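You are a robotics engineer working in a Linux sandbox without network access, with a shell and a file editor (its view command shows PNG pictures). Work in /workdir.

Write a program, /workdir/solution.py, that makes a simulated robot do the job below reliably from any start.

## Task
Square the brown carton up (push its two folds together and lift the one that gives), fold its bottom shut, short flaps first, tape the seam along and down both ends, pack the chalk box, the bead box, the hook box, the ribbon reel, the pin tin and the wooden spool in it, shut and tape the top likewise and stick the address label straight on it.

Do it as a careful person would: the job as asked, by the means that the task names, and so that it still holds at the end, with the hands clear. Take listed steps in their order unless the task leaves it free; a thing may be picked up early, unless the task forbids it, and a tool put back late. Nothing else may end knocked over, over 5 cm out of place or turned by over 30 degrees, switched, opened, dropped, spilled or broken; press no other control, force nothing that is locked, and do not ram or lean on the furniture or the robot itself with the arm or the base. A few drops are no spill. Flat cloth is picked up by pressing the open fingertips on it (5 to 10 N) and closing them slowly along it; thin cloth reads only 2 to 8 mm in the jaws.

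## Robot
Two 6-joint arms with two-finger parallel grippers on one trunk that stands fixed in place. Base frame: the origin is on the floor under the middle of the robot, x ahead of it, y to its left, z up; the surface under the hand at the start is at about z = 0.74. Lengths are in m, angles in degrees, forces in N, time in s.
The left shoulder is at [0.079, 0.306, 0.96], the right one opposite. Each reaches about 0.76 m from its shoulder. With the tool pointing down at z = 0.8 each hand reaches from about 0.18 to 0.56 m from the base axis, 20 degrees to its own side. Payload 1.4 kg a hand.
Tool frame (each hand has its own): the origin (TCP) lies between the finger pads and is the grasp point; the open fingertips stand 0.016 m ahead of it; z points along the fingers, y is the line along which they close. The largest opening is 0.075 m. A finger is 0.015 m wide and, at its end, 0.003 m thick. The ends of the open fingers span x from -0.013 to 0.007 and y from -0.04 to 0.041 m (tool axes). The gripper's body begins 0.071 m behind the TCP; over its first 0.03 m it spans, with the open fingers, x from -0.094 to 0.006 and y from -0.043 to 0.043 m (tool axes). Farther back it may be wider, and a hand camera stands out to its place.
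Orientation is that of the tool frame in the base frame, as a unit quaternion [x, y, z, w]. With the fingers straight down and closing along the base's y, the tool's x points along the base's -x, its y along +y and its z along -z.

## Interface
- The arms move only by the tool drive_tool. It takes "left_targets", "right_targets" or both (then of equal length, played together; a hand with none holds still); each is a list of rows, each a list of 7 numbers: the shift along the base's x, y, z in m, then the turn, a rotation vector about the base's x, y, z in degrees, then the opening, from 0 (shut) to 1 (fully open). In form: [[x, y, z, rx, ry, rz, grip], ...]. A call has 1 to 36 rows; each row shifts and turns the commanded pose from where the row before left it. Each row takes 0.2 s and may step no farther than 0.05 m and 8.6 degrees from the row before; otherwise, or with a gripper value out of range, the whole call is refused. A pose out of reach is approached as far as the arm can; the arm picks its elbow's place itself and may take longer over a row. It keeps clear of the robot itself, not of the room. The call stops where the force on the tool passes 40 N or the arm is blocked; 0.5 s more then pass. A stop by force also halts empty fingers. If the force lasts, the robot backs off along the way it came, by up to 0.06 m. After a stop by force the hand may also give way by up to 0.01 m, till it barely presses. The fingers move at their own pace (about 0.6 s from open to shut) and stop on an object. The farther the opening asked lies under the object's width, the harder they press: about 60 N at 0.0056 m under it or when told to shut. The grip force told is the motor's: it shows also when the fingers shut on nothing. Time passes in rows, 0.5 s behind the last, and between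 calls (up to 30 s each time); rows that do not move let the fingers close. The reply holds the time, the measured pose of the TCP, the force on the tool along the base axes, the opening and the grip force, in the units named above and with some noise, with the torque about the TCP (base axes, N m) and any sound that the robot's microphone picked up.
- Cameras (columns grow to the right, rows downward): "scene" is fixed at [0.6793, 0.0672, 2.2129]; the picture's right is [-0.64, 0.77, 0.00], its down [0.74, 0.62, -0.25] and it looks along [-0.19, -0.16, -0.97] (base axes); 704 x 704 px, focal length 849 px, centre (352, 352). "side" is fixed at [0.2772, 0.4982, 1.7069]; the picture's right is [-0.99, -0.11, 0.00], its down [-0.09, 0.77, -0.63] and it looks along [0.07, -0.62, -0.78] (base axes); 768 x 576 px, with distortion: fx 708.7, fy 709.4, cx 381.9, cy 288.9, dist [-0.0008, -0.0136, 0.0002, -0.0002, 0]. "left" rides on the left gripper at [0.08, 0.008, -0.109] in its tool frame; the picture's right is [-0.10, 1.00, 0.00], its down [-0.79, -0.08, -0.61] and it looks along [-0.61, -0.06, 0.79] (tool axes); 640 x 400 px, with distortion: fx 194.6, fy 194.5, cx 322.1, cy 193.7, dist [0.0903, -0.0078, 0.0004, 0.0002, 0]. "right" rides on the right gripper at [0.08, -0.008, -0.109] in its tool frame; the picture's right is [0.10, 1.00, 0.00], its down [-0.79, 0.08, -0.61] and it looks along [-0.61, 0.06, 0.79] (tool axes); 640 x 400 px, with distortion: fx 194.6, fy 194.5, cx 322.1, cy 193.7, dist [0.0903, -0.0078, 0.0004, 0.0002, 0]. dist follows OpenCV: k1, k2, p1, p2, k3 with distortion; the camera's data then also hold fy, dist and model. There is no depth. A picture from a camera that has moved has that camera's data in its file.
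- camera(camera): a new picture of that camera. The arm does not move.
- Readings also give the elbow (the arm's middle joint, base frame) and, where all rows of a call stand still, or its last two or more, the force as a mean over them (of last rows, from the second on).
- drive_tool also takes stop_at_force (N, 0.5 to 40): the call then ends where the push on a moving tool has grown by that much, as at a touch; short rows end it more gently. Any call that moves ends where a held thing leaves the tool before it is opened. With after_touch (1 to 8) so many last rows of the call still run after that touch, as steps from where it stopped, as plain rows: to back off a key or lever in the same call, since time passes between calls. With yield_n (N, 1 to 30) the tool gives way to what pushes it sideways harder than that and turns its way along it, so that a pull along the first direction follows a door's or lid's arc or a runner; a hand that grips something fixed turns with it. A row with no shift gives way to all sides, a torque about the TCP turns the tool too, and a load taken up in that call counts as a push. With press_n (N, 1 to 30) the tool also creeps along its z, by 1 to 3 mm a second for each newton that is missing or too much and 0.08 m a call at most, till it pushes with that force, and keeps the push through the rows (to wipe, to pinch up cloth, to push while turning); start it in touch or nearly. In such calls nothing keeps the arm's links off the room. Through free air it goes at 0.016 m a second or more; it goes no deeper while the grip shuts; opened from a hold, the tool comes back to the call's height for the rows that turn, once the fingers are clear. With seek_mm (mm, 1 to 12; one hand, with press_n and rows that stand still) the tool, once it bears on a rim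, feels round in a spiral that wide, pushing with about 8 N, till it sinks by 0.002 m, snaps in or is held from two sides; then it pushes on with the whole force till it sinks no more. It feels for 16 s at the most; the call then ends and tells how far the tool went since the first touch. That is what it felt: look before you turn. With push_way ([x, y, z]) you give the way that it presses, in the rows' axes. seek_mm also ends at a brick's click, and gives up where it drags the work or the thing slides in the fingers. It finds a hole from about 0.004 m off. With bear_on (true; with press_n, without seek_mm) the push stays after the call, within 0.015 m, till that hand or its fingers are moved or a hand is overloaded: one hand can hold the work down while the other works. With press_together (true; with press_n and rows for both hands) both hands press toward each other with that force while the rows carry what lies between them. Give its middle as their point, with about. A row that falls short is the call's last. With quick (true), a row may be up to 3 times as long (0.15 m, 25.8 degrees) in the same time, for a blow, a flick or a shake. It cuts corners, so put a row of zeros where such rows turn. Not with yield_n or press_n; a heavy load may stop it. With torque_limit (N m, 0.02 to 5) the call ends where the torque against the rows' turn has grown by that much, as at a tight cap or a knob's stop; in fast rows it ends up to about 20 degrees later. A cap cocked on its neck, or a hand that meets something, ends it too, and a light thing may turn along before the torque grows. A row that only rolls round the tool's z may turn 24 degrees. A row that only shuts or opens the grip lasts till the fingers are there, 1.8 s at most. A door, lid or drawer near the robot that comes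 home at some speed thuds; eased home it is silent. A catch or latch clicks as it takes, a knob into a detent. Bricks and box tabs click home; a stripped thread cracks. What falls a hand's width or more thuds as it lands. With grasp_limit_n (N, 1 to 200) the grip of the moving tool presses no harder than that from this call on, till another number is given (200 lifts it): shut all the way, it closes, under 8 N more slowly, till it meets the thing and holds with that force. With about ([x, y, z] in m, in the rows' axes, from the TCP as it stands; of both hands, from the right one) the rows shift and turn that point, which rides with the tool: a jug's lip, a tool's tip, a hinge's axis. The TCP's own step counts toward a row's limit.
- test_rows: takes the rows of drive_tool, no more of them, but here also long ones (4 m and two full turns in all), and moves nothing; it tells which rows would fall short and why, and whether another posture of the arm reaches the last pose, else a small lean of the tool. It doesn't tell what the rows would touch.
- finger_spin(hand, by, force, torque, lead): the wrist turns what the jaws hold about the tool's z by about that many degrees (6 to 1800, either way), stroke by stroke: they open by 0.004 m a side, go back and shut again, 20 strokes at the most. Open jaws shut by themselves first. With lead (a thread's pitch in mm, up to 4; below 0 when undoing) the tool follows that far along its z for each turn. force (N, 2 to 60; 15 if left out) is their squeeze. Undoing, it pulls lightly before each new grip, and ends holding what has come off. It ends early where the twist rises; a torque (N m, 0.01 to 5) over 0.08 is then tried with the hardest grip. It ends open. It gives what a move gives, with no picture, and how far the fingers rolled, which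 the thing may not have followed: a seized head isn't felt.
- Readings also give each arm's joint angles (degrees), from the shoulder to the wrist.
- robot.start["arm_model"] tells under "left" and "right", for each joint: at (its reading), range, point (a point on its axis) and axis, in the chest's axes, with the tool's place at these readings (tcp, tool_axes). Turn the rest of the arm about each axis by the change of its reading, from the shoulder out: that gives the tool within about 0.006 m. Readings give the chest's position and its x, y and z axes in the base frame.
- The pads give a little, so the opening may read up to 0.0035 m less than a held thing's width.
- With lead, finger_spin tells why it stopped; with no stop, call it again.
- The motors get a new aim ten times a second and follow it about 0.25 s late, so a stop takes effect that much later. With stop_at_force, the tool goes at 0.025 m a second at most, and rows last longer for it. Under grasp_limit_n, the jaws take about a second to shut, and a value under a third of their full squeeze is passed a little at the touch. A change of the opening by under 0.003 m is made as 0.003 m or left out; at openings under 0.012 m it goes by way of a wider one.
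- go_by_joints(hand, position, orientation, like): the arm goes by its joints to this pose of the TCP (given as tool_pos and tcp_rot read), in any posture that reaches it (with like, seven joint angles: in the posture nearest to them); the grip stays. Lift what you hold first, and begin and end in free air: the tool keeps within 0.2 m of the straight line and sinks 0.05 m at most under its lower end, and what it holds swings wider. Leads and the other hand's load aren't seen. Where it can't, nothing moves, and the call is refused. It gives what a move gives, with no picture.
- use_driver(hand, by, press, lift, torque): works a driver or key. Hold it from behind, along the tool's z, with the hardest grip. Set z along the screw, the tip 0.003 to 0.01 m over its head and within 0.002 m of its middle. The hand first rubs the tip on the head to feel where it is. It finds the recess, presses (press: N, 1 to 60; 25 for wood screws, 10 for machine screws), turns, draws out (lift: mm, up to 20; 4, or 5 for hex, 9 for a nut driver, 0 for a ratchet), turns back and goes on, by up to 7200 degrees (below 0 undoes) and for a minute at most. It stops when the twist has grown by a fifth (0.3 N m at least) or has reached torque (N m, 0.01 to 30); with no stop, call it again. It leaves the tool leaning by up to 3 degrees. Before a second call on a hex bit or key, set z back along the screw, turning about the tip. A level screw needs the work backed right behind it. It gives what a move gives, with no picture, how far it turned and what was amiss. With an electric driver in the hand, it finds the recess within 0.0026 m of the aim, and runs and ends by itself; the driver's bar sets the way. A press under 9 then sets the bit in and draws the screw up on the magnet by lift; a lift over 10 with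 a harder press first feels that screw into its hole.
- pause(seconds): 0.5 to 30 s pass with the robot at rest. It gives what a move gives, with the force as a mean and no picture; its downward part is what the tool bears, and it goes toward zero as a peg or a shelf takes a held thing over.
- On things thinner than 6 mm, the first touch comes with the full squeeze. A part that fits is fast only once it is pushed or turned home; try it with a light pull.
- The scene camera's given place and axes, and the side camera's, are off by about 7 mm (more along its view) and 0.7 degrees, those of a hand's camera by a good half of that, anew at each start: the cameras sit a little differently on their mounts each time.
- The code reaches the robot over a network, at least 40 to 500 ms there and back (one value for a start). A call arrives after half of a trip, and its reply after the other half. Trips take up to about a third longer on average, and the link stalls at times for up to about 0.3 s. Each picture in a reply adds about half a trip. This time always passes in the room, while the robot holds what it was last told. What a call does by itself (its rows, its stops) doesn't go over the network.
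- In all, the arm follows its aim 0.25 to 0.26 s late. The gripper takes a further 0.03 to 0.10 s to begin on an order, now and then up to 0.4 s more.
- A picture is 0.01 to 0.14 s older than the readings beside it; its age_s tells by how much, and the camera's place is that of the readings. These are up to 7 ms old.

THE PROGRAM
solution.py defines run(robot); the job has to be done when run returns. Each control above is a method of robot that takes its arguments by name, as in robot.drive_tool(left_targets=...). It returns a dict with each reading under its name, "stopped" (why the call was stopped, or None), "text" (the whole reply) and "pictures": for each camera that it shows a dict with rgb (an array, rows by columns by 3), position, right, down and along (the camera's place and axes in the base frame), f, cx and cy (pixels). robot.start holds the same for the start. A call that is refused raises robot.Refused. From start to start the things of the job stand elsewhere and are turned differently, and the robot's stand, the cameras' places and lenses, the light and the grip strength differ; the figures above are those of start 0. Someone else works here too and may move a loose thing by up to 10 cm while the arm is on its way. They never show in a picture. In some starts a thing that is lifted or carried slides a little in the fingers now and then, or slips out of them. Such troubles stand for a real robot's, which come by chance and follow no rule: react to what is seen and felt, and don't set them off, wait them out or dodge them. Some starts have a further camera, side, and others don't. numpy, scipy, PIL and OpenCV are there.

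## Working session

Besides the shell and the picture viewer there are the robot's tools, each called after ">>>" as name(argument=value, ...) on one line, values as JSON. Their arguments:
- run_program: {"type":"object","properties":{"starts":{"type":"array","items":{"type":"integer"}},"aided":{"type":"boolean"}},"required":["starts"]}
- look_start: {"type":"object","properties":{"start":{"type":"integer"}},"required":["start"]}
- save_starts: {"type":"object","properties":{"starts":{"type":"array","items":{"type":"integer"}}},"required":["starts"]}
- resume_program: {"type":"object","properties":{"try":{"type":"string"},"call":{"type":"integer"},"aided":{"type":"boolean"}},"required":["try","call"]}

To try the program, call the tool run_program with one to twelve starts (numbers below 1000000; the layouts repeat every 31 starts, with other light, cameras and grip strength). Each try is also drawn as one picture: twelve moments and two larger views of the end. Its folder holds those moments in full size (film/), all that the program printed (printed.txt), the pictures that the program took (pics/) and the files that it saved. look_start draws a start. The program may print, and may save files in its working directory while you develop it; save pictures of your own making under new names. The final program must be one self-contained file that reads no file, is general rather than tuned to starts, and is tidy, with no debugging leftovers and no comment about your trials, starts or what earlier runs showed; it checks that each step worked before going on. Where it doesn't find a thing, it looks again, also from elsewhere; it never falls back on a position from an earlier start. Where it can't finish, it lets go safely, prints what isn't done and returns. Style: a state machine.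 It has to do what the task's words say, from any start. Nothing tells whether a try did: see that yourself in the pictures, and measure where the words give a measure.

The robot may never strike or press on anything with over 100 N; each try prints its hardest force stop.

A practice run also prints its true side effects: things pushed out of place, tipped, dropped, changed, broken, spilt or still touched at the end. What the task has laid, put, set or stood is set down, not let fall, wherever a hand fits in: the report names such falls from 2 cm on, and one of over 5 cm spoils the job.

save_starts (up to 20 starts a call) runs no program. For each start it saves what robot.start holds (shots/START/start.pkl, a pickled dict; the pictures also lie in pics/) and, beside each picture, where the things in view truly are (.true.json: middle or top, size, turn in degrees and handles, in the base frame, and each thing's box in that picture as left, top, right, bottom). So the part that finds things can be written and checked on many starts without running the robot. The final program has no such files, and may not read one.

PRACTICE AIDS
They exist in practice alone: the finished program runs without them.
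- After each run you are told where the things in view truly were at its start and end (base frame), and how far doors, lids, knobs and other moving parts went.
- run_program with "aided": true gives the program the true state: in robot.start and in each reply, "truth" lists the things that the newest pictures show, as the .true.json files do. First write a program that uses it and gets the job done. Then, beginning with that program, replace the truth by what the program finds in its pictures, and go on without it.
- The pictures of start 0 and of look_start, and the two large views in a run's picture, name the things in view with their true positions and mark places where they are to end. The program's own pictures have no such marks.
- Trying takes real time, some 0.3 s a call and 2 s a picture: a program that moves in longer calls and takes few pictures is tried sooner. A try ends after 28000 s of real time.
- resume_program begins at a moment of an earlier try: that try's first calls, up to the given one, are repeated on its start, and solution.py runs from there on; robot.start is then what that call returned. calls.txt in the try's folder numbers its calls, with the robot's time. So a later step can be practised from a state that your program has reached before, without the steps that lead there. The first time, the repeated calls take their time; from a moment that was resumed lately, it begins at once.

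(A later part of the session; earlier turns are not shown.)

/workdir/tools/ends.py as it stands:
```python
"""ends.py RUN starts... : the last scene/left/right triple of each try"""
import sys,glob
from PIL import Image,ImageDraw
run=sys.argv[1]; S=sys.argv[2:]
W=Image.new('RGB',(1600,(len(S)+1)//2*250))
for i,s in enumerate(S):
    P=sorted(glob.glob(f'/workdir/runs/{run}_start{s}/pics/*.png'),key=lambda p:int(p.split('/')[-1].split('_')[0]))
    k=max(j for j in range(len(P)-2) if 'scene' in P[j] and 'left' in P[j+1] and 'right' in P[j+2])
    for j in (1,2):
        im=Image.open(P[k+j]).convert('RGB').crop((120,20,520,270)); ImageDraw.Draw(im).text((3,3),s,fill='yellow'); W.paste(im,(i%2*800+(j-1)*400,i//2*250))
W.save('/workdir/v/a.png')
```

>>> run_program(starts=[174,175,176,177,178,179,180,181,182,183,184])

```text
start 174: the program ran to its end; ended at 1636 s after 835 calls; force stops 0; side effects: none; picture: runs/126_start174/film.png
truly, at the start (base frame, m): brown carton middle [0.406, -0.128, 0.742], turned -87.0 degrees; chalk box middle [0.458, 0.04, 0.752], turned 20.0 degrees; brown carton inside top [0.362, -0.13, 0.818], turned -87.0 degrees; bead box middle [0.36, 0.038, 0.757], turned -97.0 degrees; hook box middle [0.566, -0.001, 0.75], turned 10.0 degrees; ribbon reel middle [0.281, 0.199, 0.754], turned -128.0 degrees; pin tin middle [0.261, 0.011, 0.753], turned 7.0 degrees; wooden spool middle [0.427, 0.21, 0.76], turned -134.0 degrees; address label middle [0.575, 0.129, 0.815], turned -87.0 degrees; spool rod middle [0.362, 0.3, 0.794], turned -87.0 degrees; spool rod middle [0.404, 0.302, 0.794], turned -87.0 degrees; brown carton left bottom flap middle [0.32, -0.097, 0.748], turned to 0.0 degrees (shut 90.0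, open 0.0); cone holder middle [0.27, 0.291, 0.757], turned -87.0 degrees; brown carton front bottom flap middle [0.318, -0.132, 0.742], turned to 0.0 degrees (shut 90.0, open 0.0); spool rod middle [0.446, 0.304, 0.794], turned -87.0 degrees; brown carton left wall middle [0.405, -0.093, 0.748], turned to 2.0 degrees (shut 90.0, open 0.0)
truly, at the end (base frame, m): brown carton middle [0.569, -0.142, 0.792], turned -47.0 degrees; chalk box middle [0.58, -0.21, 0.759], turned 126.0 degrees; bead box middle [0.544, -0.161, 0.76], turned -48.0 degrees; hook box middle [0.493, -0.117, 0.757], turned -39.0 degrees; ribbon reel middle [0.462, -0.167, 0.761], turned -137.0 degrees; pin tin middle [0.533, -0.247, 0.76], turned 160.0 degrees; wooden spool middle [0.497, -0.212, 0.764], turned -11.0 degrees; address label middle [0.494, -0.218, 0.845], turned -138.0 degrees; spool rod middle [0.362, 0.3, 0.794], turned -87.0 degrees; spool rod middle [0.404, 0.302, 0.794], turned -87.0 degrees; cone holder middle [0.264, 0.411, 0.757], turned -87.0 degrees; cone holder middle [0.267, 0.351, 0.757], turned -87.0 degrees; spool rod middle [0.446, 0.304, 0.794], turned -87.0 degrees; cone holder middle [0.27, 0.291, 0.757], turned -87.0 degrees; thread mast middle [0.544, 0.308, 0.85], turned -87.0 degrees; thread guide bar middle [0.348, 0.515, 0.746], turned -87.0 degrees
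truly, parts that move: brown carton left bottom flap turns from 90 (shut) to 0 (open) degrees: 0 at the start, -1.3 to 164.9 on the way, 89.7 at the end; brown carton front bottom flap turns from 90 (shut) to 0 (open) degrees: 0 at the start, -5.3 to 90.3 on the way, 90 at the end; brown carton left wall turns from 90 (shut) to 0 (open) degrees: 2 at the start, 2 to 90.7 on the way, 87.9 at the end; brown carton left top flap turns from 90 (shut) to 0 (open) degrees: 0 at the start, 0 to 146.5 on the way, 90 at the end; brown carton back bottom flap turns from 90 (shut) to 0 (open) degrees: 0 at the start, -2 to 90.3 on the way, 90 at the end; brown carton front top flap turns from 90 (shut) to 0 (open) degrees: 0 at the start, -0.7 to 90.3 on the way, 90.2 at the end; brown carton back wall turns from 90 (shut) to 0 (open) degrees: 178 at the start, 89.3 to 178 on the way, 92.1 at the end; brown carton back top flap turns from 90 (shut) to 0 (open) degrees: 0 at the start, -1 to 90.3 on the way, 90.3 at the end
Done.

start 175: the program ran to its end; ended at 1447 s after 866 calls; force stops 0; side effects: none; picture: runs/126_start175/film.png
truly, at the start (base frame, m): brown carton middle [0.434, -0.304, 0.742], turned -83.0 degrees; chalk box middle [0.377, -0.077, 0.752], turned 72.0 degrees; brown carton inside top [0.39, -0.31, 0.818], turned -83.0 degrees; bead box middle [0.5, -0.135, 0.757], turned 103.0 degrees; hook box middle [0.453, 0.055, 0.75], turned 10.0 degrees; ribbon reel middle [0.25, 0.123, 0.754], turned 52.0 degrees; pin tin middle [0.335, 0.068, 0.753], turned -117.0 degrees; wooden spool middle [0.367, -0.147, 0.76], turned 89.0 degrees; address label middle [0.571, 0.019, 0.815], turned -90.0 degrees; cone holder middle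 [0.292, 0.376, 0.757], turned -93.0 degrees; cone holder middle [0.289, 0.316, 0.757], turned -93.0 degrees; felt pad middle [0.296, 0.452, 0.744], turned -93.0 degrees; thread guide bar middle [0.382, 0.412, 0.746], turned -93.0 degrees; cone holder middle [0.287, 0.256, 0.757], turned -93.0 degrees; spool rod middle [0.377, 0.197, 0.794], turned -93.0 degrees; felt pad middle [0.3, 0.535, 0.744], turned -93.0 degrees
truly, at the end (base frame, m): brown carton middle [0.54, -0.218, 0.792], turned -57.0 degrees; chalk box middle [0.539, -0.29, 0.759], turned 117.0 degrees; brown carton inside top [0.475, -0.26, 0.748], turned -57.0 degrees; bead box middle [0.508, -0.238, 0.76], turned 117.0 degrees; ribbon reel middle [0.434, -0.228, 0.761], turned 35.0 degrees; pin tin middle [0.485, -0.317, 0.76], turned -138.0 degrees; wooden spool middle [0.459, -0.276, 0.764], turned -153.0 degrees; address label middle [0.45, -0.28, 0.845], turned -147.0 degrees; cone holder middle [0.292, 0.376, 0.757], turned -93.0 degrees; felt pad middle [0.296, 0.452, 0.744], turned -93.0 degrees; cone holder middle [0.289, 0.316, 0.757], turned -93.0 degrees; thread guide bar middle [0.382, 0.412, 0.746], turned -93.0 degrees; felt pad middle [0.3, 0.535, 0.744], turned -93.0 degrees; cone holder middle [0.287, 0.256, 0.757], turned -93.0 degrees; spool rod middle [0.377, 0.197, 0.794], turned -93.0 degrees; brown carton back top flap middle [0.445, -0.284, 0.843], turned to 90.3 degrees (shut 90.0, open 0.0)
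truly, parts that move: brown carton left bottom flap turns from 90 (shut) to 0 (open) degrees: 0 at the start, -2.9 to 163.1 on the way, 89.7 at the end; brown carton front bottom flap turns from 90 (shut) to 0 (open) degrees: 0 at the start, -4.4 to 90.3 on the way, 90 at the end; brown carton left wall turns from 90 (shut) to 0 (open) degrees: 2 at the start, 2 to 89.9 on the way, 88.3 at the end; brown carton left top flap turns from 90 (shut) to 0 (open) degrees: 0 at the start, -1.8 to 146.6 on the way, 90 at the end; brown carton front top flap turns from 90 (shut) to 0 (open) degrees: 0 at the start, -0.7 to 90.3 on the way, 90.2 at the end; brown carton back bottom flap turns from 90 (shut) to 0 (open) degrees: 0 at the start, -11.1 to 90.3 on the way, 90 at the end; brown carton back wall turns from 90 (shut) to 0 (open) degrees: 178 at the start, 90.1 to 178 on the way, 91.7 at the end; brown carton back top flap turns from 90 (shut) to 0 (open) degrees: 0 at the start, -0.1 to 90.3 on the way, 90.3 at the end
Done.

start 176: the program ran to its end; ended at 1440 s after 803 calls; force stops 0; side effects: none; picture: runs/126_start176/film.png
truly, at the start (base frame, m): brown carton middle [0.502, -0.206, 0.742], turned -112.0 degrees; chalk box middle [0.463, 0.06, 0.752], turned -64.0 degrees; brown carton inside top [0.461, -0.189, 0.818], turned -112.0 degrees; bead box middle [0.631, -0.053, 0.757], turned -173.0 degrees; hook box middle [0.579, 0.151, 0.75], turned 12.0 degrees; ribbon reel middle [0.341, 0.057, 0.754], turned 161.0 degrees; pin tin middle [0.423, 0.137, 0.753], turned 176.0 degrees; wooden spool middle [0.347, -0.057, 0.76], turned 43.0 degrees; address label middle [0.681, 0.094, 0.815], turned -77.0 degrees; cone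 holder middle [0.349, 0.397, 0.757], turned -88.0 degrees; felt pad middle [0.346, 0.473, 0.744], turned -88.0 degrees; cone holder middle [0.351, 0.337, 0.757], turned -88.0 degrees; felt pad middle [0.342, 0.556, 0.744], turned -88.0 degrees; thread guide bar middle [0.435, 0.441, 0.746], turned -88.0 degrees; cone holder middle [0.354, 0.277, 0.757], turned -88.0 degrees; brown carton front bottom flap middle [0.42, -0.173, 0.742], turned to 0.0 degrees (shut 90.0, open 0.0)
truly, at the end (base frame, m): brown carton middle [0.535, -0.166, 0.792], turned -52.0 degrees; chalk box middle [0.541, -0.234, 0.759], turned -62.0 degrees; brown carton inside top [0.475, -0.213, 0.748], turned -52.0 degrees; bead box middle [0.506, -0.187, 0.76], turned -58.0 degrees; ribbon reel middle [0.433, -0.187, 0.761], turned 144.0 degrees; pin tin middle [0.484, -0.264, 0.76], turned 125.0 degrees; wooden spool middle [0.455, -0.228, 0.764], turned 129.0 degrees; address label middle [0.455, -0.232, 0.845], turned -143.0 degrees; cone holder middle [0.354, 0.277, 0.757], turned -88.0 degrees; thread guide bar middle [0.435, 0.441, 0.746], turned -88.0 degrees; spool rod middle [0.449, 0.226, 0.794], turned -88.0 degrees; brown carton back top flap middle [0.447, -0.241, 0.843], turned to 90.3 degrees (shut 90.0, open 0.0); cone holder middle [0.356, 0.218, 0.757], turned -88.0 degrees; spool rod middle [0.491, 0.228, 0.794], turned -88.0 degrees; brown carton left top flap middle [0.431, -0.156, 0.839], turned to 90.0 degrees (shut 90.0, open 0.0); brown carton front top flap middle [0.505, -0.189, 0.843], turned to 90.2 degrees (shut 90.0, open 0.0)
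truly, parts that move: brown carton front bottom flap turns from 90 (shut) to 0 (open) degrees: 0 at the start, -5.5 to 90.3 on the way, 90 at the end; brown carton left bottom flap turns from 90 (shut) to 0 (open) degrees: 0 at the start, -1.3 to 164.8 on the way, 89.7 at the end; brown carton back bottom flap turns from 90 (shut) to 0 (open) degrees: 0 at the start, -4.7 to 90.3 on the way, 90 at the end; brown carton right bottom flap turns from 90 (shut) to 0 (open) degrees: -0 at the start, -1.5 to 163 on the way, 89.7 at the end; brown carton left wall turns from 90 (shut) to 0 (open) degrees: 2 at the start, 2 to 89.7 on the way, 88.3 at the end; brown carton back wall turns from 90 (shut) to 0 (open) degrees: 178 at the start, 90.3 to 178 on the way, 91.7 at the end; brown carton right wall turns from 90 (shut) to 0 (open) degrees: 2 at the start, 2 to 89.7 on the way, 88.3 at the end; brown carton left top flap turns from 90 (shut) to 0 (open) degrees: 0 at the start, -1.7 to 146.5 on the way, 90 at the end
Done.

start 177: the program ran to its end; ended at 1613 s after 884 calls; force stops 0; side effects: none; picture: runs/126_start177/film.png
truly, at the start (base frame, m): brown carton middle [0.388, -0.175, 0.742], turned -74.0 degrees; chalk box middle [0.297, -0.015, 0.752], turned -29.0 degrees; brown carton inside top [0.346, -0.188, 0.818], turned -74.0 degrees; bead box middle [0.551, 0.206, 0.757], turned 179.0 degrees; hook box middle [0.462, 0.036, 0.75], turned -81.0 degrees; ribbon reel middle [0.457, 0.123, 0.754], turned -24.0 degrees; pin tin middle [0.344, 0.075, 0.753], turned -123.0 degrees; wooden spool middle [0.573, -0.02, 0.76], turned -58.0 degrees; address label middle [0.577, 0.097, 0.815], turned -84.0 degrees; cone holder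 middle [0.242, 0.417, 0.757], turned -84.0 degrees; cone holder middle [0.249, 0.358, 0.757], turned -84.0 degrees; brown carton left bottom flap middle [0.297, -0.166, 0.748], turned to 0.0 degrees (shut 90.0, open 0.0); brown carton front bottom flap middle [0.303, -0.2, 0.742], turned to 0.0 degrees (shut 90.0, open 0.0); thread guide bar middle [0.325, 0.467, 0.746], turned -84.0 degrees; brown carton left wall middle [0.378, -0.142, 0.748], turned to 2.0 degrees (shut 90.0, open 0.0); felt pad middle [0.234, 0.493, 0.744], turned -84.0 degrees
truly, at the end (base frame, m): brown carton middle [0.555, -0.191, 0.792], turned -52.0 degrees; chalk box middle [0.561, -0.263, 0.759], turned -56.0 degrees; brown carton inside top [0.495, -0.238, 0.748], turned -52.0 degrees; bead box middle [0.529, -0.211, 0.761], turned -56.0 degrees; hook box middle [0.485, -0.163, 0.757], turned -46.0 degrees; ribbon reel middle [0.448, -0.209, 0.761], turned -53.0 degrees; pin tin middle [0.509, -0.29, 0.76], turned 58.0 degrees; wooden spool middle [0.477, -0.252, 0.764], turned 163.0 degrees; address label middle [0.472, -0.259, 0.845], turned -141.0 degrees; spool rod middle [0.354, 0.254, 0.794], turned -84.0 degrees; cone holder middle [0.242, 0.417, 0.757], turned -84.0 degrees; spool rod middle [0.396, 0.258, 0.794], turned -84.0 degrees; cone holder middle [0.249, 0.358, 0.757], turned -84.0 degrees; thread guide bar middle [0.325, 0.467, 0.746], turned -84.0 degrees; spool rod middle [0.437, 0.263, 0.794], turned -84.0 degrees; cone holder middle [0.255, 0.298, 0.757], turned -84.0 degrees
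truly, parts that move: brown carton left bottom flap turns from 90 (shut) to 0 (open) degrees: 0 at the start, -1.9 to 165.2 on the way, 89.7 at the end; brown carton front bottom flap turns from 90 (shut) to 0 (open) degrees: 0 at the start, -5 to 90.3 on the way, 90 at the end; brown carton left wall turns from 90 (shut) to 0 (open) degrees: 2 at the start, 2 to 90.1 on the way, 88.9 at the end; brown carton left top flap turns from 90 (shut) to 0 (open) degrees: 0 at the start, -1.1 to 146.5 on the way, 89.9 at the end; brown carton front top flap turns from 90 (shut) to 0 (open) degrees: 0 at the start, -1.5 to 90.3 on the way, 90.2 at the end; brown carton back wall turns from 90 (shut) to 0 (open) degrees: 178 at the start, 89.9 to 178 on the way, 91.1 at the end; brown carton back bottom flap turns from 90 (shut) to 0 (open) degrees: 0 at the start, -2.6 to 90.3 on the way, 90 at the end; brown carton back top flap turns from 90 (shut) to 0 (open) degrees: 0 at the start, -0.4 to 90.3 on the way, 90.2 at the end
Trouble in fetch: the fingers missed the chalk box
Done.

start 178: the program ran to its end; ended at 1416 s after 807 calls; force stops 0; side effects: none; picture: runs/126_start178/film.png
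truly, at the start (base frame, m): brown carton middle [0.438, -0.199, 0.742], turned -82.0 degrees; chalk box middle [0.273, -0.028, 0.752], turned -43.0 degrees; brown carton inside top [0.394, -0.206, 0.818], turned -82.0 degrees; bead box middle [0.57, -0.027, 0.757], turned 166.0 degrees; hook box middle [0.414, 0.108, 0.75], turned 7.0 degrees; ribbon reel middle [0.327, 0.162, 0.754], turned 151.0 degrees; pin tin middle [0.356, -0.003, 0.753], turned 164.0 degrees; wooden spool middle [0.502, 0.126, 0.76], turned 105.0 degrees; address label middle [0.579, 0.086, 0.815], turned -91.0 degrees; cone holder middle [0.307, 0.438, 0.757], turned -93.0 degrees; cone holder middle [0.304, 0.378, 0.757], turned -93.0 degrees; cone holder middle [0.301, 0.318, 0.757], turned -93.0 degrees; felt pad middle [0.311, 0.513, 0.744], turned -93.0 degrees; thread guide bar middle [0.397, 0.473, 0.746], turned -93.0 degrees; spool rod middle [0.391, 0.258, 0.794], turned -93.0 degrees; brown carton left bottom flap middle [0.349, -0.177, 0.748], turned to 0.0 degrees (shut 90.0, open 0.0)
truly, at the end (base frame, m): brown carton middle [0.534, -0.171, 0.792], turned -52.0 degrees; chalk box middle [0.541, -0.24, 0.759], turned 117.0 degrees; brown carton inside top [0.473, -0.218, 0.748], turned -52.0 degrees; bead box middle [0.507, -0.188, 0.76], turned -55.0 degrees; hook box middle [0.462, -0.139, 0.757], turned -46.0 degrees; ribbon reel middle [0.427, -0.186, 0.761], turned 125.0 degrees; pin tin middle [0.484, -0.27, 0.76], turned 155.0 degrees; wooden spool middle [0.454, -0.232, 0.764], turned 42.0 degrees; address label middle [0.455, -0.243, 0.845], turned -142.0 degrees; cone holder middle [0.307, 0.438, 0.757], turned -93.0 degrees; cone holder middle [0.304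, 0.378, 0.757], turned -93.0 degrees; spool rod middle [0.391, 0.258, 0.794], turned -93.0 degrees; cone holder middle [0.301, 0.318, 0.757], turned -93.0 degrees; felt pad middle [0.311, 0.513, 0.744], turned -93.0 degrees; thread guide bar middle [0.397, 0.473, 0.746], turned -93.0 degrees; spool rod middle [0.433, 0.256, 0.794], turned -93.0 degrees
truly, parts that move: brown carton left bottom flap turns from 90 (shut) to 0 (open) degrees: 0 at the start, -1 to 167.3 on the way, 89.7 at the end; brown carton front bottom flap turns from 90 (shut) to 0 (open) degrees: 0 at the start, -4.4 to 90.3 on the way, 90 at the end; brown carton left wall turns from 90 (shut) to 0 (open) degrees: 2 at the start, 2 to 89.8 on the way, 88.5 at the end; brown carton left top flap turns from 90 (shut) to 0 (open) degrees: 0 at the start, -0.4 to 146.6 on the way, 89.9 at the end; brown carton front top flap turns from 90 (shut) to 0 (open) degrees: 0 at the start, -3 to 90.3 on the way, 90.2 at the end; brown carton back bottom flap turns from 90 (shut) to 0 (open) degrees: 0 at the start, -6.5 to 90.3 on the way, 90 at the end; brown carton back wall turns from 90 (shut) to 0 (open) degrees: 178 at the start, 90.2 to 178 on the way, 91.5 at the end; brown carton back top flap turns from 90 (shut) to 0 (open) degrees: 0 at the start, -0.9 to 90.3 on the way, 90.3 at the end
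Trouble in fetch: the ribbon reel is not where it was seen
Done.

start 179: the program ran to its end; ended at 1434 s after 885 calls; force stops 0; side effects: none; picture: runs/126_start179/film.png
truly, at the start (base frame, m): brown carton middle [0.54, -0.071, 0.742], turned -108.0 degrees; chalk box middle [0.473, 0.191, 0.752], turned -30.0 degrees; brown carton inside top [0.498, -0.057, 0.818], turned -108.0 degrees; bead box middle [0.384, 0.11, 0.757], turned 6.0 degrees; hook box middle [0.597, 0.138, 0.75], turned 56.0 degrees; ribbon reel middle [0.361, 0.212, 0.754], turned 114.0 degrees; pin tin middle [0.365, -0.018, 0.753], turned 108.0 degrees; wooden spool middle [0.614, 0.239, 0.76], turned -125.0 degrees; address label middle [0.707, 0.122, 0.815], turned -127.0 degrees; brown carton back bottom flap middle [0.409, -0.186, 0.751], turned to 0.0 degrees (shut 90.0, open 0.0); brown carton right bottom flap middle [0.402, -0.22, 0.744], turned to -0.0 degrees (shut 90.0, open 0.0); brown carton front bottom flap middle [0.456, -0.043, 0.742], turned to 0.0 degrees (shut 90.0, open 0.0); brown carton back wall middle [0.493, -0.213, 0.751], turned to 178.0 degrees (shut 90.0, open 0.0); brown carton left bottom flap middle [0.471, -0.011, 0.748], turned to 0.0 degrees (shut 90.0, open 0.0); cone holder middle [0.383, 0.321, 0.757], turned -94.0 degrees; brown carton left wall middle [0.551, -0.038, 0.748], turned to 2.0 degrees (shut 90.0, open 0.0)
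truly, at the end (base frame, m): brown carton middle [0.562, -0.146, 0.792], turned -52.0 degrees; chalk box middle [0.572, -0.219, 0.759], turned 121.0 degrees; brown carton inside top [0.502, -0.193, 0.748], turned -52.0 degrees; bead box middle [0.535, -0.164, 0.76], turned 124.0 degrees; hook box middle [0.497, -0.118, 0.757], turned 133.0 degrees; ribbon reel middle [0.458, -0.162, 0.761], turned -118.0 degrees; pin tin middle [0.514, -0.244, 0.76], turned 97.0 degrees; wooden spool middle [0.486, -0.21, 0.764], turned 114.0 degrees; address label middle [0.49, -0.212, 0.845], turned -137.0 degrees; cone holder middle [0.391, 0.441, 0.757], turned -94.0 degrees; cone holder middle [0.387, 0.381, 0.757], turned -94.0 degrees; cone holder middle [0.395, 0.501, 0.757], turned -94.0 degrees; cone holder middle [0.383, 0.321, 0.757], turned -94.0 degrees; spool rod middle [0.476, 0.32, 0.794], turned -94.0 degrees; spool rod middle [0.518, 0.317, 0.794], turned -94.0 degrees; brown carton back top flap middle [0.474, -0.22, 0.843], turned to 90.3 degrees (shut 90.0, open 0.0)
truly, parts that move: brown carton back bottom flap turns from 90 (shut) to 0 (open) degrees: 0 at the start, -1.5 to 90.3 on the way, 90 at the end; brown carton right bottom flap turns from 90 (shut) to 0 (open) degrees: -0 at the start, -0.1 to 163.8 on the way, 89.7 at the end; brown carton front bottom flap turns from 90 (shut) to 0 (open) degrees: 0 at the start, -3.4 to 90.3 on the way, 90 at the end; brown carton back wall turns from 90 (shut) to 0 (open) degrees: 178 at the start, 90.3 to 178 on the way, 91.6 at the end; brown carton left bottom flap turns from 90 (shut) to 0 (open) degrees: 0 at the start, -0.8 to 162.4 on the way, 89.7 at the end; brown carton left wall turns from 90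 (shut) to 0 (open) degrees: 2 at the start, 2 to 89.7 on the way, 88.4 at the end; brown carton front top flap turns from 90 (shut) to 0 (open) degrees: 0 at the start, 0 to 90.3 on the way, 90.2 at the end; brown carton left top flap turns from 90 (shut) to 0 (open) degrees: 0 at the start, -0.6 to 146.6 on the way, 90 at the end
Trouble in stand: the fingers missed the flap
Done.

start 180: the program ran to its end; ended at 1938 s after 938 calls; force stops 0; side effects: none; picture: runs/126_start180/film.png
truly, at the start (base frame, m): brown carton middle [0.489, -0.055, 0.742], turned -65.0 degrees; chalk box middle [0.451, 0.168, 0.752], turned -71.0 degrees; brown carton inside top [0.448, -0.073, 0.818], turned -65.0 degrees; bead box middle [0.581, 0.135, 0.757], turned 122.0 degrees; hook box middle [0.48, 0.274, 0.75], turned 143.0 degrees; ribbon reel middle [0.356, 0.239, 0.754], turned 36.0 degrees; pin tin middle [0.681, 0.046, 0.753], turned -151.0 degrees; wooden spool middle [0.404, 0.338, 0.76], turned -3.0 degrees; address label middle [0.632, 0.292, 0.815], turned -55.0 degrees; brown carton left bottom flap middle [0.397, -0.058, 0.748], turned to 0.0 degrees (shut 90.0, open 0.0); brown carton front bottom flap middle [0.408, -0.092, 0.742], turned to 0.0 degrees (shut 90.0, open 0.0); brown carton left wall middle [0.475, -0.023, 0.748], turned to 2.0 degrees (shut 90.0, open 0.0); cone holder middle [0.316, 0.518, 0.757], turned -83.0 degrees; brown carton back bottom flap middle [0.47, -0.228, 0.751], turned to 0.0 degrees (shut 90.0, open 0.0); cone holder middle [0.323, 0.458, 0.757], turned -83.0 degrees; cone holder middle [0.309, 0.577, 0.757], turned -83.0 degrees
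truly, at the end (base frame, m): brown carton middle [0.616, -0.045, 0.792], turned -39.0 degrees; chalk box middle [0.644, -0.112, 0.759], turned 134.0 degrees; brown carton inside top [0.568, -0.105, 0.748], turned -39.0 degrees; hook box middle [0.543, -0.025, 0.757], turned 153.0 degrees; ribbon reel middle [0.523, -0.085, 0.761], turned -154.0 degrees; wooden spool middle [0.56, -0.128, 0.764], turned 120.0 degrees; address label middle [0.56, -0.146, 0.845], turned -132.0 degrees; spool rod middle [0.422, 0.415, 0.794], turned -83.0 degrees; spool rod middle [0.464, 0.419, 0.794], turned -83.0 degrees; cone holder middle [0.33, 0.399, 0.757], turned -83.0 degrees; cone holder middle [0.323, 0.458, 0.757], turned -83.0 degrees; cone holder middle [0.316, 0.518, 0.757], turned -83.0 degrees; spool rod middle [0.505, 0.424, 0.794], turned -83.0 degrees; cone holder middle [0.309, 0.577, 0.757], turned -83.0 degrees; spool rod middle [0.547, 0.429, 0.794], turned -83.0 degrees; rod block middle [0.516, 0.426, 0.754], turned -83.0 degrees
truly, parts that move: brown carton left bottom flap turns from 90 (shut) to 0 (open) degrees: 0 at the start, -1 to 166.8 on the way, 89.7 at the end; brown carton front bottom flap turns from 90 (shut) to 0 (open) degrees: 0 at the start, -3.4 to 90.3 on the way, 90 at the end; brown carton left wall turns from 90 (shut) to 0 (open) degrees: 2 at the start, 2 to 89.5 on the way, 87.7 at the end; brown carton back bottom flap turns from 90 (shut) to 0 (open) degrees: 0 at the start, -2.2 to 90.3 on the way, 90 at the end; brown carton back wall turns from 90 (shut) to 0 (open) degrees: 178 at the start, 90.5 to 178 on the way, 92.3 at the end; brown carton left top flap turns from 90 (shut) to 0 (open) degrees: 0 at the start, 0 to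 146.6 on the way, 89.9 at the end; brown carton front top flap turns from 90 (shut) to 0 (open) degrees: 0 at the start, -1.1 to 90.3 on the way, 90.2 at the end; brown carton back top flap turns from 90 (shut) to 0 (open) degrees: 0 at the start, -0.7 to 90.3 on the way, 90.2 at the end
Trouble in square: there is no room to square the carton
Done.

start 181: the program ran to its end; ended at 1399 s after 844 calls; force stops 0; side effects: none; picture: runs/126_start181/film.png
truly, at the start (base frame, m): brown carton middle [0.514, -0.123, 0.742], turned -71.0 degrees; chalk box middle [0.561, 0.165, 0.752], turned -84.0 degrees; brown carton inside top [0.472, -0.137, 0.818], turned -71.0 degrees; bead box middle [0.672, 0.031, 0.757], turned 155.0 degrees; hook box middle [0.406, 0.134, 0.75], turned -99.0 degrees; ribbon reel middle [0.476, 0.052, 0.754], turned 141.0 degrees; pin tin middle [0.384, 0.023, 0.753], turned -94.0 degrees; wooden spool middle [0.425, 0.269, 0.76], turned -8.0 degrees; address label middle [0.646, 0.175, 0.815], turned -88.0 degrees; cone holder middle [0.405, 0.5, 0.757], turned -92.0 degrees; cone holder middle [0.403, 0.44, 0.757], turned -92.0 degrees; felt pad middle [0.408, 0.576, 0.744], turned -92.0 degrees; brown carton left bottom flap middle [0.422, -0.117, 0.748], turned to 0.0 degrees (shut 90.0, open 0.0); brown carton front bottom flap middle [0.43, -0.151, 0.742], turned to 0.0 degrees (shut 90.0, open 0.0); cone holder middle [0.4, 0.38, 0.757], turned -92.0 degrees; thread guide bar middle [0.494, 0.537, 0.746], turned -92.0 degrees
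truly, at the end (base frame, m): brown carton middle [0.614, -0.084, 0.792], turned -45.0 degrees; chalk box middle [0.632, -0.155, 0.759], turned 127.0 degrees; brown carton inside top [0.559, -0.138, 0.748], turned -45.0 degrees; bead box middle [0.59, -0.109, 0.76], turned 129.0 degrees; hook box middle [0.541, -0.066, 0.757], turned 137.0 degrees; ribbon reel middle [0.509, -0.114, 0.761], turned -52.0 degrees; pin tin middle [0.58, -0.19, 0.76], turned -86.0 degrees; wooden spool middle [0.547, -0.155, 0.764], turned 105.0 degrees; address label middle [0.543, -0.168, 0.845], turned -136.0 degrees; cone holder middle [0.403, 0.44, 0.757], turned -92.0 degrees; cone holder middle [0.4, 0.38, 0.757], turned -92.0 degrees; spool rod middle [0.491, 0.322, 0.794], turned -92.0 degrees; cone holder middle [0.405, 0.5, 0.757], turned -92.0 degrees; cone holder middle [0.398, 0.32, 0.757], turned -92.0 degrees; spool rod middle [0.533, 0.32, 0.794], turned -92.0 degrees; felt pad middle [0.408, 0.576, 0.744], turned -92.0 degrees
truly, parts that move: brown carton left bottom flap turns from 90 (shut) to 0 (open) degrees: 0 at the start, -0.8 to 161.3 on the way, 89.7 at the end; brown carton front bottom flap turns from 90 (shut) to 0 (open) degrees: 0 at the start, -2.7 to 90.3 on the way, 90 at the end; brown carton left wall turns from 90 (shut) to 0 (open) degrees: 2 at the start, 2 to 90.1 on the way, 89.1 at the end; brown carton left top flap turns from 90 (shut) to 0 (open) degrees: 0 at the start, -1.3 to 146.5 on the way, 89.9 at the end; brown carton front top flap turns from 90 (shut) to 0 (open) degrees: 0 at the start, -1.1 to 90.3 on the way, 90.2 at the end; brown carton back bottom flap turns from 90 (shut) to 0 (open) degrees: 0 at the start, -1.5 to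 90.3 on the way, 90 at the end; brown carton back wall turns from 90 (shut) to 0 (open) degrees: 178 at the start, 89.9 to 178 on the way, 90.9 at the end; brown carton right bottom flap turns from 90 (shut) to 0 (open) degrees: -0 at the start, -0 to 162.2 on the way, 89.8 at the end
Trouble in fetch: stopped in row 6 (right hand): the held thing left the tool; the commanded pose is now the measured one
Done.

start 182: the program ran to its end; ended at 1881 s after 968 calls; force stops 0; side effects: none; picture: runs/126_start182/film.png
truly, at the start (base frame, m): brown carton middle [0.375, -0.284, 0.742], turned -80.0 degrees; chalk box middle [0.374, -0.006, 0.752], turned -87.0 degrees; brown carton inside top [0.331, -0.292, 0.818], turned -80.0 degrees; bead box middle [0.617, -0.08, 0.757], turned 79.0 degrees; hook box middle [0.275, -0.058, 0.75], turned -86.0 degrees; ribbon reel middle [0.357, 0.083, 0.754], turned 62.0 degrees; pin tin middle [0.604, 0.063, 0.753], turned 79.0 degrees; wooden spool middle [0.474, 0.105, 0.76], turned -60.0 degrees; address label middle [0.486, -0.062, 0.815], turned -85.0 degrees; cone holder middle [0.293, 0.362, 0.757], turned -92.0 degrees; brown carton left bottom flap middle [0.285, -0.265, 0.748], turned to 0.0 degrees (shut 90.0, open 0.0); cone holder middle [0.291, 0.302, 0.757], turned -92.0 degrees; brown carton front bottom flap middle [0.287, -0.3, 0.742], turned to 0.0 degrees (shut 90.0, open 0.0); felt pad middle [0.296, 0.438, 0.744], turned -92.0 degrees; brown carton left wall middle [0.368, -0.25, 0.748], turned to 2.0 degrees (shut 90.0, open 0.0); thread guide bar middle [0.382, 0.399, 0.746], turned -92.0 degrees
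truly, at the end (base frame, m): brown carton middle [0.535, -0.253, 0.792], turned -55.0 degrees; chalk box middle [0.536, -0.325, 0.759], turned -63.0 degrees; brown carton inside top [0.472, -0.297, 0.748], turned -55.0 degrees; bead box middle [0.505, -0.268, 0.76], turned -57.0 degrees; hook box middle [0.465, -0.224, 0.757], turned 127.0 degrees; ribbon reel middle [0.426, -0.269, 0.761], turned -153.0 degrees; pin tin middle [0.481, -0.35, 0.76], turned 24.0 degrees; wooden spool middle [0.454, -0.311, 0.764], turned -87.0 degrees; address label middle [0.45, -0.319, 0.845], turned -146.0 degrees; cone holder middle [0.293, 0.362, 0.757], turned -92.0 degrees; felt pad middle [0.296, 0.438, 0.744], turned -92.0 degrees; thread guide bar middle [0.382, 0.399, 0.746], turned -92.0 degrees; cone holder middle [0.291, 0.302, 0.757], turned -92.0 degrees; felt pad middle [0.299, 0.521, 0.744], turned -92.0 degrees; brown carton left top flap middle [0.433, -0.238, 0.839], turned to 90.0 degrees (shut 90.0, open 0.0); brown carton back top flap middle [0.443, -0.323, 0.843], turned to 90.3 degrees (shut 90.0, open 0.0)
truly, parts that move: brown carton left bottom flap turns from 90 (shut) to 0 (open) degrees: 0 at the start, -1.6 to 164.6 on the way, 89.7 at the end; brown carton front bottom flap turns from 90 (shut) to 0 (open) degrees: 0 at the start, -5.2 to 90.3 on the way, 90 at the end; brown carton left wall turns from 90 (shut) to 0 (open) degrees: 2 at the start, 2 to 89.8 on the way, 88 at the end; brown carton left top flap turns from 90 (shut) to 0 (open) degrees: 0 at the start, 0 to 146.6 on the way, 90 at the end; brown carton front top flap turns from 90 (shut) to 0 (open) degrees: 0 at the start, -1.5 to 90.3 on the way, 90.2 at the end; brown carton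 back wall turns from 90 (shut) to 0 (open) degrees: 178 at the start, 90.2 to 178 on the way, 92 at the end; brown carton back bottom flap turns from 90 (shut) to 0 (open) degrees: 0 at the start, -10.2 to 90.3 on the way, 90 at the end; brown carton back top flap turns from 90 (shut) to 0 (open) degrees: 0 at the start, 0 to 90.3 on the way, 90.3 at the end
Trouble in clear_bench: stopped in row 5 (right hand): the held thing left the tool; the commanded pose is now the measured one
Trouble in fetch: stopped in row 8 (right hand): the held thing left the tool; the commanded pose is now the measured one
Trouble in tape: there is no room to hold the carton
Done.

start 183: the program ran to its end; ended at 1451 s after 862 calls; force stops 0; side effects: none; picture: runs/126_start183/film.png
truly, at the start (base frame, m): brown carton middle [0.476, -0.207, 0.742], turned -66.0 degrees; chalk box middle [0.339, 0.045, 0.752], turned 93.0 degrees; brown carton inside top [0.435, -0.225, 0.818], turned -66.0 degrees; bead box middle [0.415, -0.009, 0.757], turned -103.0 degrees; hook box middle [0.484, 0.094, 0.75], turned 86.0 degrees; ribbon reel middle [0.412, 0.152, 0.754], turned -164.0 degrees; pin tin middle [0.562, 0.046, 0.753], turned 38.0 degrees; wooden spool middle [0.664, -0.184, 0.76], turned 0.0 degrees; address label middle [0.676, 0.03, 0.815], turned -79.0 degrees; cone holder middle [0.401, 0.426, 0.757], turned -96.0 degrees; cone holder middle [0.395, 0.367, 0.757], turned -96.0 degrees; cone holder middle [0.389, 0.307, 0.757], turned -96.0 degrees; felt pad middle [0.408, 0.502, 0.744], turned -96.0 degrees; cone holder middle [0.382, 0.247, 0.757], turned -96.0 degrees; brown carton left bottom flap middle [0.384, -0.209, 0.748],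 turned to 0.0 degrees (shut 90.0, open 0.0); brown carton front bottom flap middle [0.395, -0.243, 0.742], turned to 0.0 degrees (shut 90.0, open 0.0)
truly, at the end (base frame, m): brown carton middle [0.555, -0.173, 0.792], turned -52.0 degrees; chalk box middle [0.566, -0.248, 0.759], turned 121.0 degrees; brown carton inside top [0.495, -0.221, 0.748], turned -52.0 degrees; bead box middle [0.529, -0.197, 0.76], turned 125.0 degrees; hook box middle [0.483, -0.151, 0.757], turned 131.0 degrees; ribbon reel middle [0.447, -0.196, 0.761], turned -67.0 degrees; pin tin middle [0.512, -0.28, 0.76], turned -16.0 degrees; wooden spool middle [0.48, -0.237, 0.764], turned -121.0 degrees; address label middle [0.473, -0.24, 0.845], turned -141.0 degrees; cone holder middle [0.401, 0.426, 0.757], turned -96.0 degrees; cone holder middle [0.395, 0.367, 0.757], turned -96.0 degrees; cone holder middle [0.389, 0.307, 0.757], turned -96.0 degrees; felt pad middle [0.408, 0.502, 0.744], turned -96.0 degrees; cone holder middle [0.382, 0.247, 0.757], turned -96.0 degrees; spool rod middle [0.476, 0.243, 0.794], turned -96.0 degrees; thread guide bar middle [0.492, 0.457, 0.746], turned -96.0 degrees
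truly, parts that move: brown carton left bottom flap turns from 90 (shut) to 0 (open) degrees: 0 at the start, -2 to 165.8 on the way, 89.7 at the end; brown carton front bottom flap turns from 90 (shut) to 0 (open) degrees: 0 at the start, -5.2 to 90.3 on the way, 90 at the end; brown carton left wall turns from 90 (shut) to 0 (open) degrees: 2 at the start, 2 to 92.1 on the way, 88.1 at the end; brown carton left top flap turns from 90 (shut) to 0 (open) degrees: 0 at the start, 0 to 146.5 on the way, 90 at the end; brown carton front top flap turns from 90 (shut) to 0 (open) degrees: 0 at the start, -1.5 to 90.3 on the way, 90.2 at the end; brown carton back bottom flap turns from 90 (shut) to 0 (open) degrees: 0 at the start, -7.2 to 90.3 on the way, 90 at the end; brown carton back wall turns from 90 (shut) to 0 (open) degrees: 178 at the start, 87.9 to 178 on the way, 91.9 at the end; brown carton back top flap turns from 90 (shut) to 0 (open) degrees: 0 at the start, 0 to 90.3 on the way, 90.3 at the end
Done.

start 184: the program ran to its end; ended at 1528 s after 909 calls; force stops 0; side effects: none; picture: runs/126_start184/film.png
truly, at the start (base frame, m): brown carton middle [0.469, -0.207, 0.742], turned -95.0 degrees; chalk box middle [0.336, 0.025, 0.752], turned 10.0 degrees; brown carton inside top [0.424, -0.203, 0.818], turned -95.0 degrees; bead box middle [0.465, 0.08, 0.757], turned -15.0 degrees; hook box middle [0.527, -0.059, 0.75], turned 70.0 degrees; ribbon reel middle [0.38, 0.096, 0.754], turned -91.0 degrees; pin tin middle [0.33, -0.055, 0.753], turned 93.0 degrees; wooden spool middle [0.49, 0.141, 0.76], turned 5.0 degrees; address label middle [0.668, 0.028, 0.815], turned -95.0 degrees; brown carton front bottom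 flap middle [0.38, -0.2, 0.742], turned to 0.0 degrees (shut 90.0, open 0.0); brown carton left bottom flap middle [0.387, -0.165, 0.748], turned to 0.0 degrees (shut 90.0, open 0.0); brown carton back bottom flap middle [0.368, -0.349, 0.751], turned to 0.0 degrees (shut 90.0, open 0.0); cone holder middle [0.385, 0.226, 0.757], turned -95.0 degrees; spool rod middle [0.478, 0.224, 0.794], turned -95.0 degrees; brown carton left wall middle [0.472, -0.172, 0.748], turned to 2.0 degrees (shut 90.0, open 0.0); brown carton back wall middle [0.457, -0.356, 0.751], turned to 178.0 degrees (shut 90.0, open 0.0)
truly, at the end (base frame, m): brown carton middle [0.533, -0.189, 0.792], turned -52.0 degrees; chalk box middle [0.536, -0.258, 0.759], turned -48.0 degrees; brown carton inside top [0.472, -0.236, 0.748], turned -52.0 degrees; bead box middle [0.503, -0.212, 0.76], turned -58.0 degrees; hook box middle [0.459, -0.256, 0.753], turned 129.0 degrees; ribbon reel middle [0.427, -0.208, 0.761], turned -85.0 degrees; pin tin middle [0.47, -0.267, 0.776], turned 150.0 degrees; wooden spool middle [0.492, -0.224, 0.798], turned -66.0 degrees; address label middle [0.45, -0.253, 0.845], turned -143.0 degrees; cone holder middle [0.399, 0.406, 0.757], turned -95.0 degrees; cone holder middle [0.394, 0.346, 0.757], turned -95.0 degrees; felt pad middle [0.405, 0.481, 0.744], turned -95.0 degrees; cone holder middle [0.389, 0.286, 0.757], turned -95.0 degrees; thread guide bar middle [0.49, 0.439, 0.746], turned -95.0 degrees; brown carton back top flap middle [0.444, -0.263, 0.843], turned to 90.3 degrees (shut 90.0, open 0.0); spool rod middle [0.478, 0.224, 0.794], turned -95.0 degrees
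truly, parts that move: brown carton front bottom flap turns from 90 (shut) to 0 (open) degrees: 0 at the start, -4.2 to 90.3 on the way, 90 at the end; brown carton left bottom flap turns from 90 (shut) to 0 (open) degrees: 0 at the start, -1 to 163 on the way, 89.7 at the end; brown carton back bottom flap turns from 90 (shut) to 0 (open) degrees: 0 at the start, -1.8 to 90.3 on the way, 90 at the end; brown carton left wall turns from 90 (shut) to 0 (open) degrees: 2 at the start, 2 to 89.9 on the way, 88.5 at the end; brown carton back wall turns from 90 (shut) to 0 (open) degrees: 178 at the start, 90.1 to 178 on the way, 91.5 at the end; brown carton left top flap turns from 90 (shut) to 0 (open) degrees: 0 at the start, -0.9 to 146.5 on the way, 90 at the end; brown carton front top flap turns from 90 (shut) to 0 (open) degrees: 0 at the start, -2.6 to 90.3 on the way, 90.2 at the end; brown carton back top flap turns from 90 (shut) to 0 (open) degrees: 0 at the start, 0 to 90.3 on the way, 90.3 at the end
Trouble in stow: the hand does not get into the carton
Done.
```

```bash
cd /workdir; cmp solution.py bak/solution126.py && echo same; python3 tools/ends.py 126 174 175 176 177 178 179 180 181 182 183 184
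```

```text
same
```

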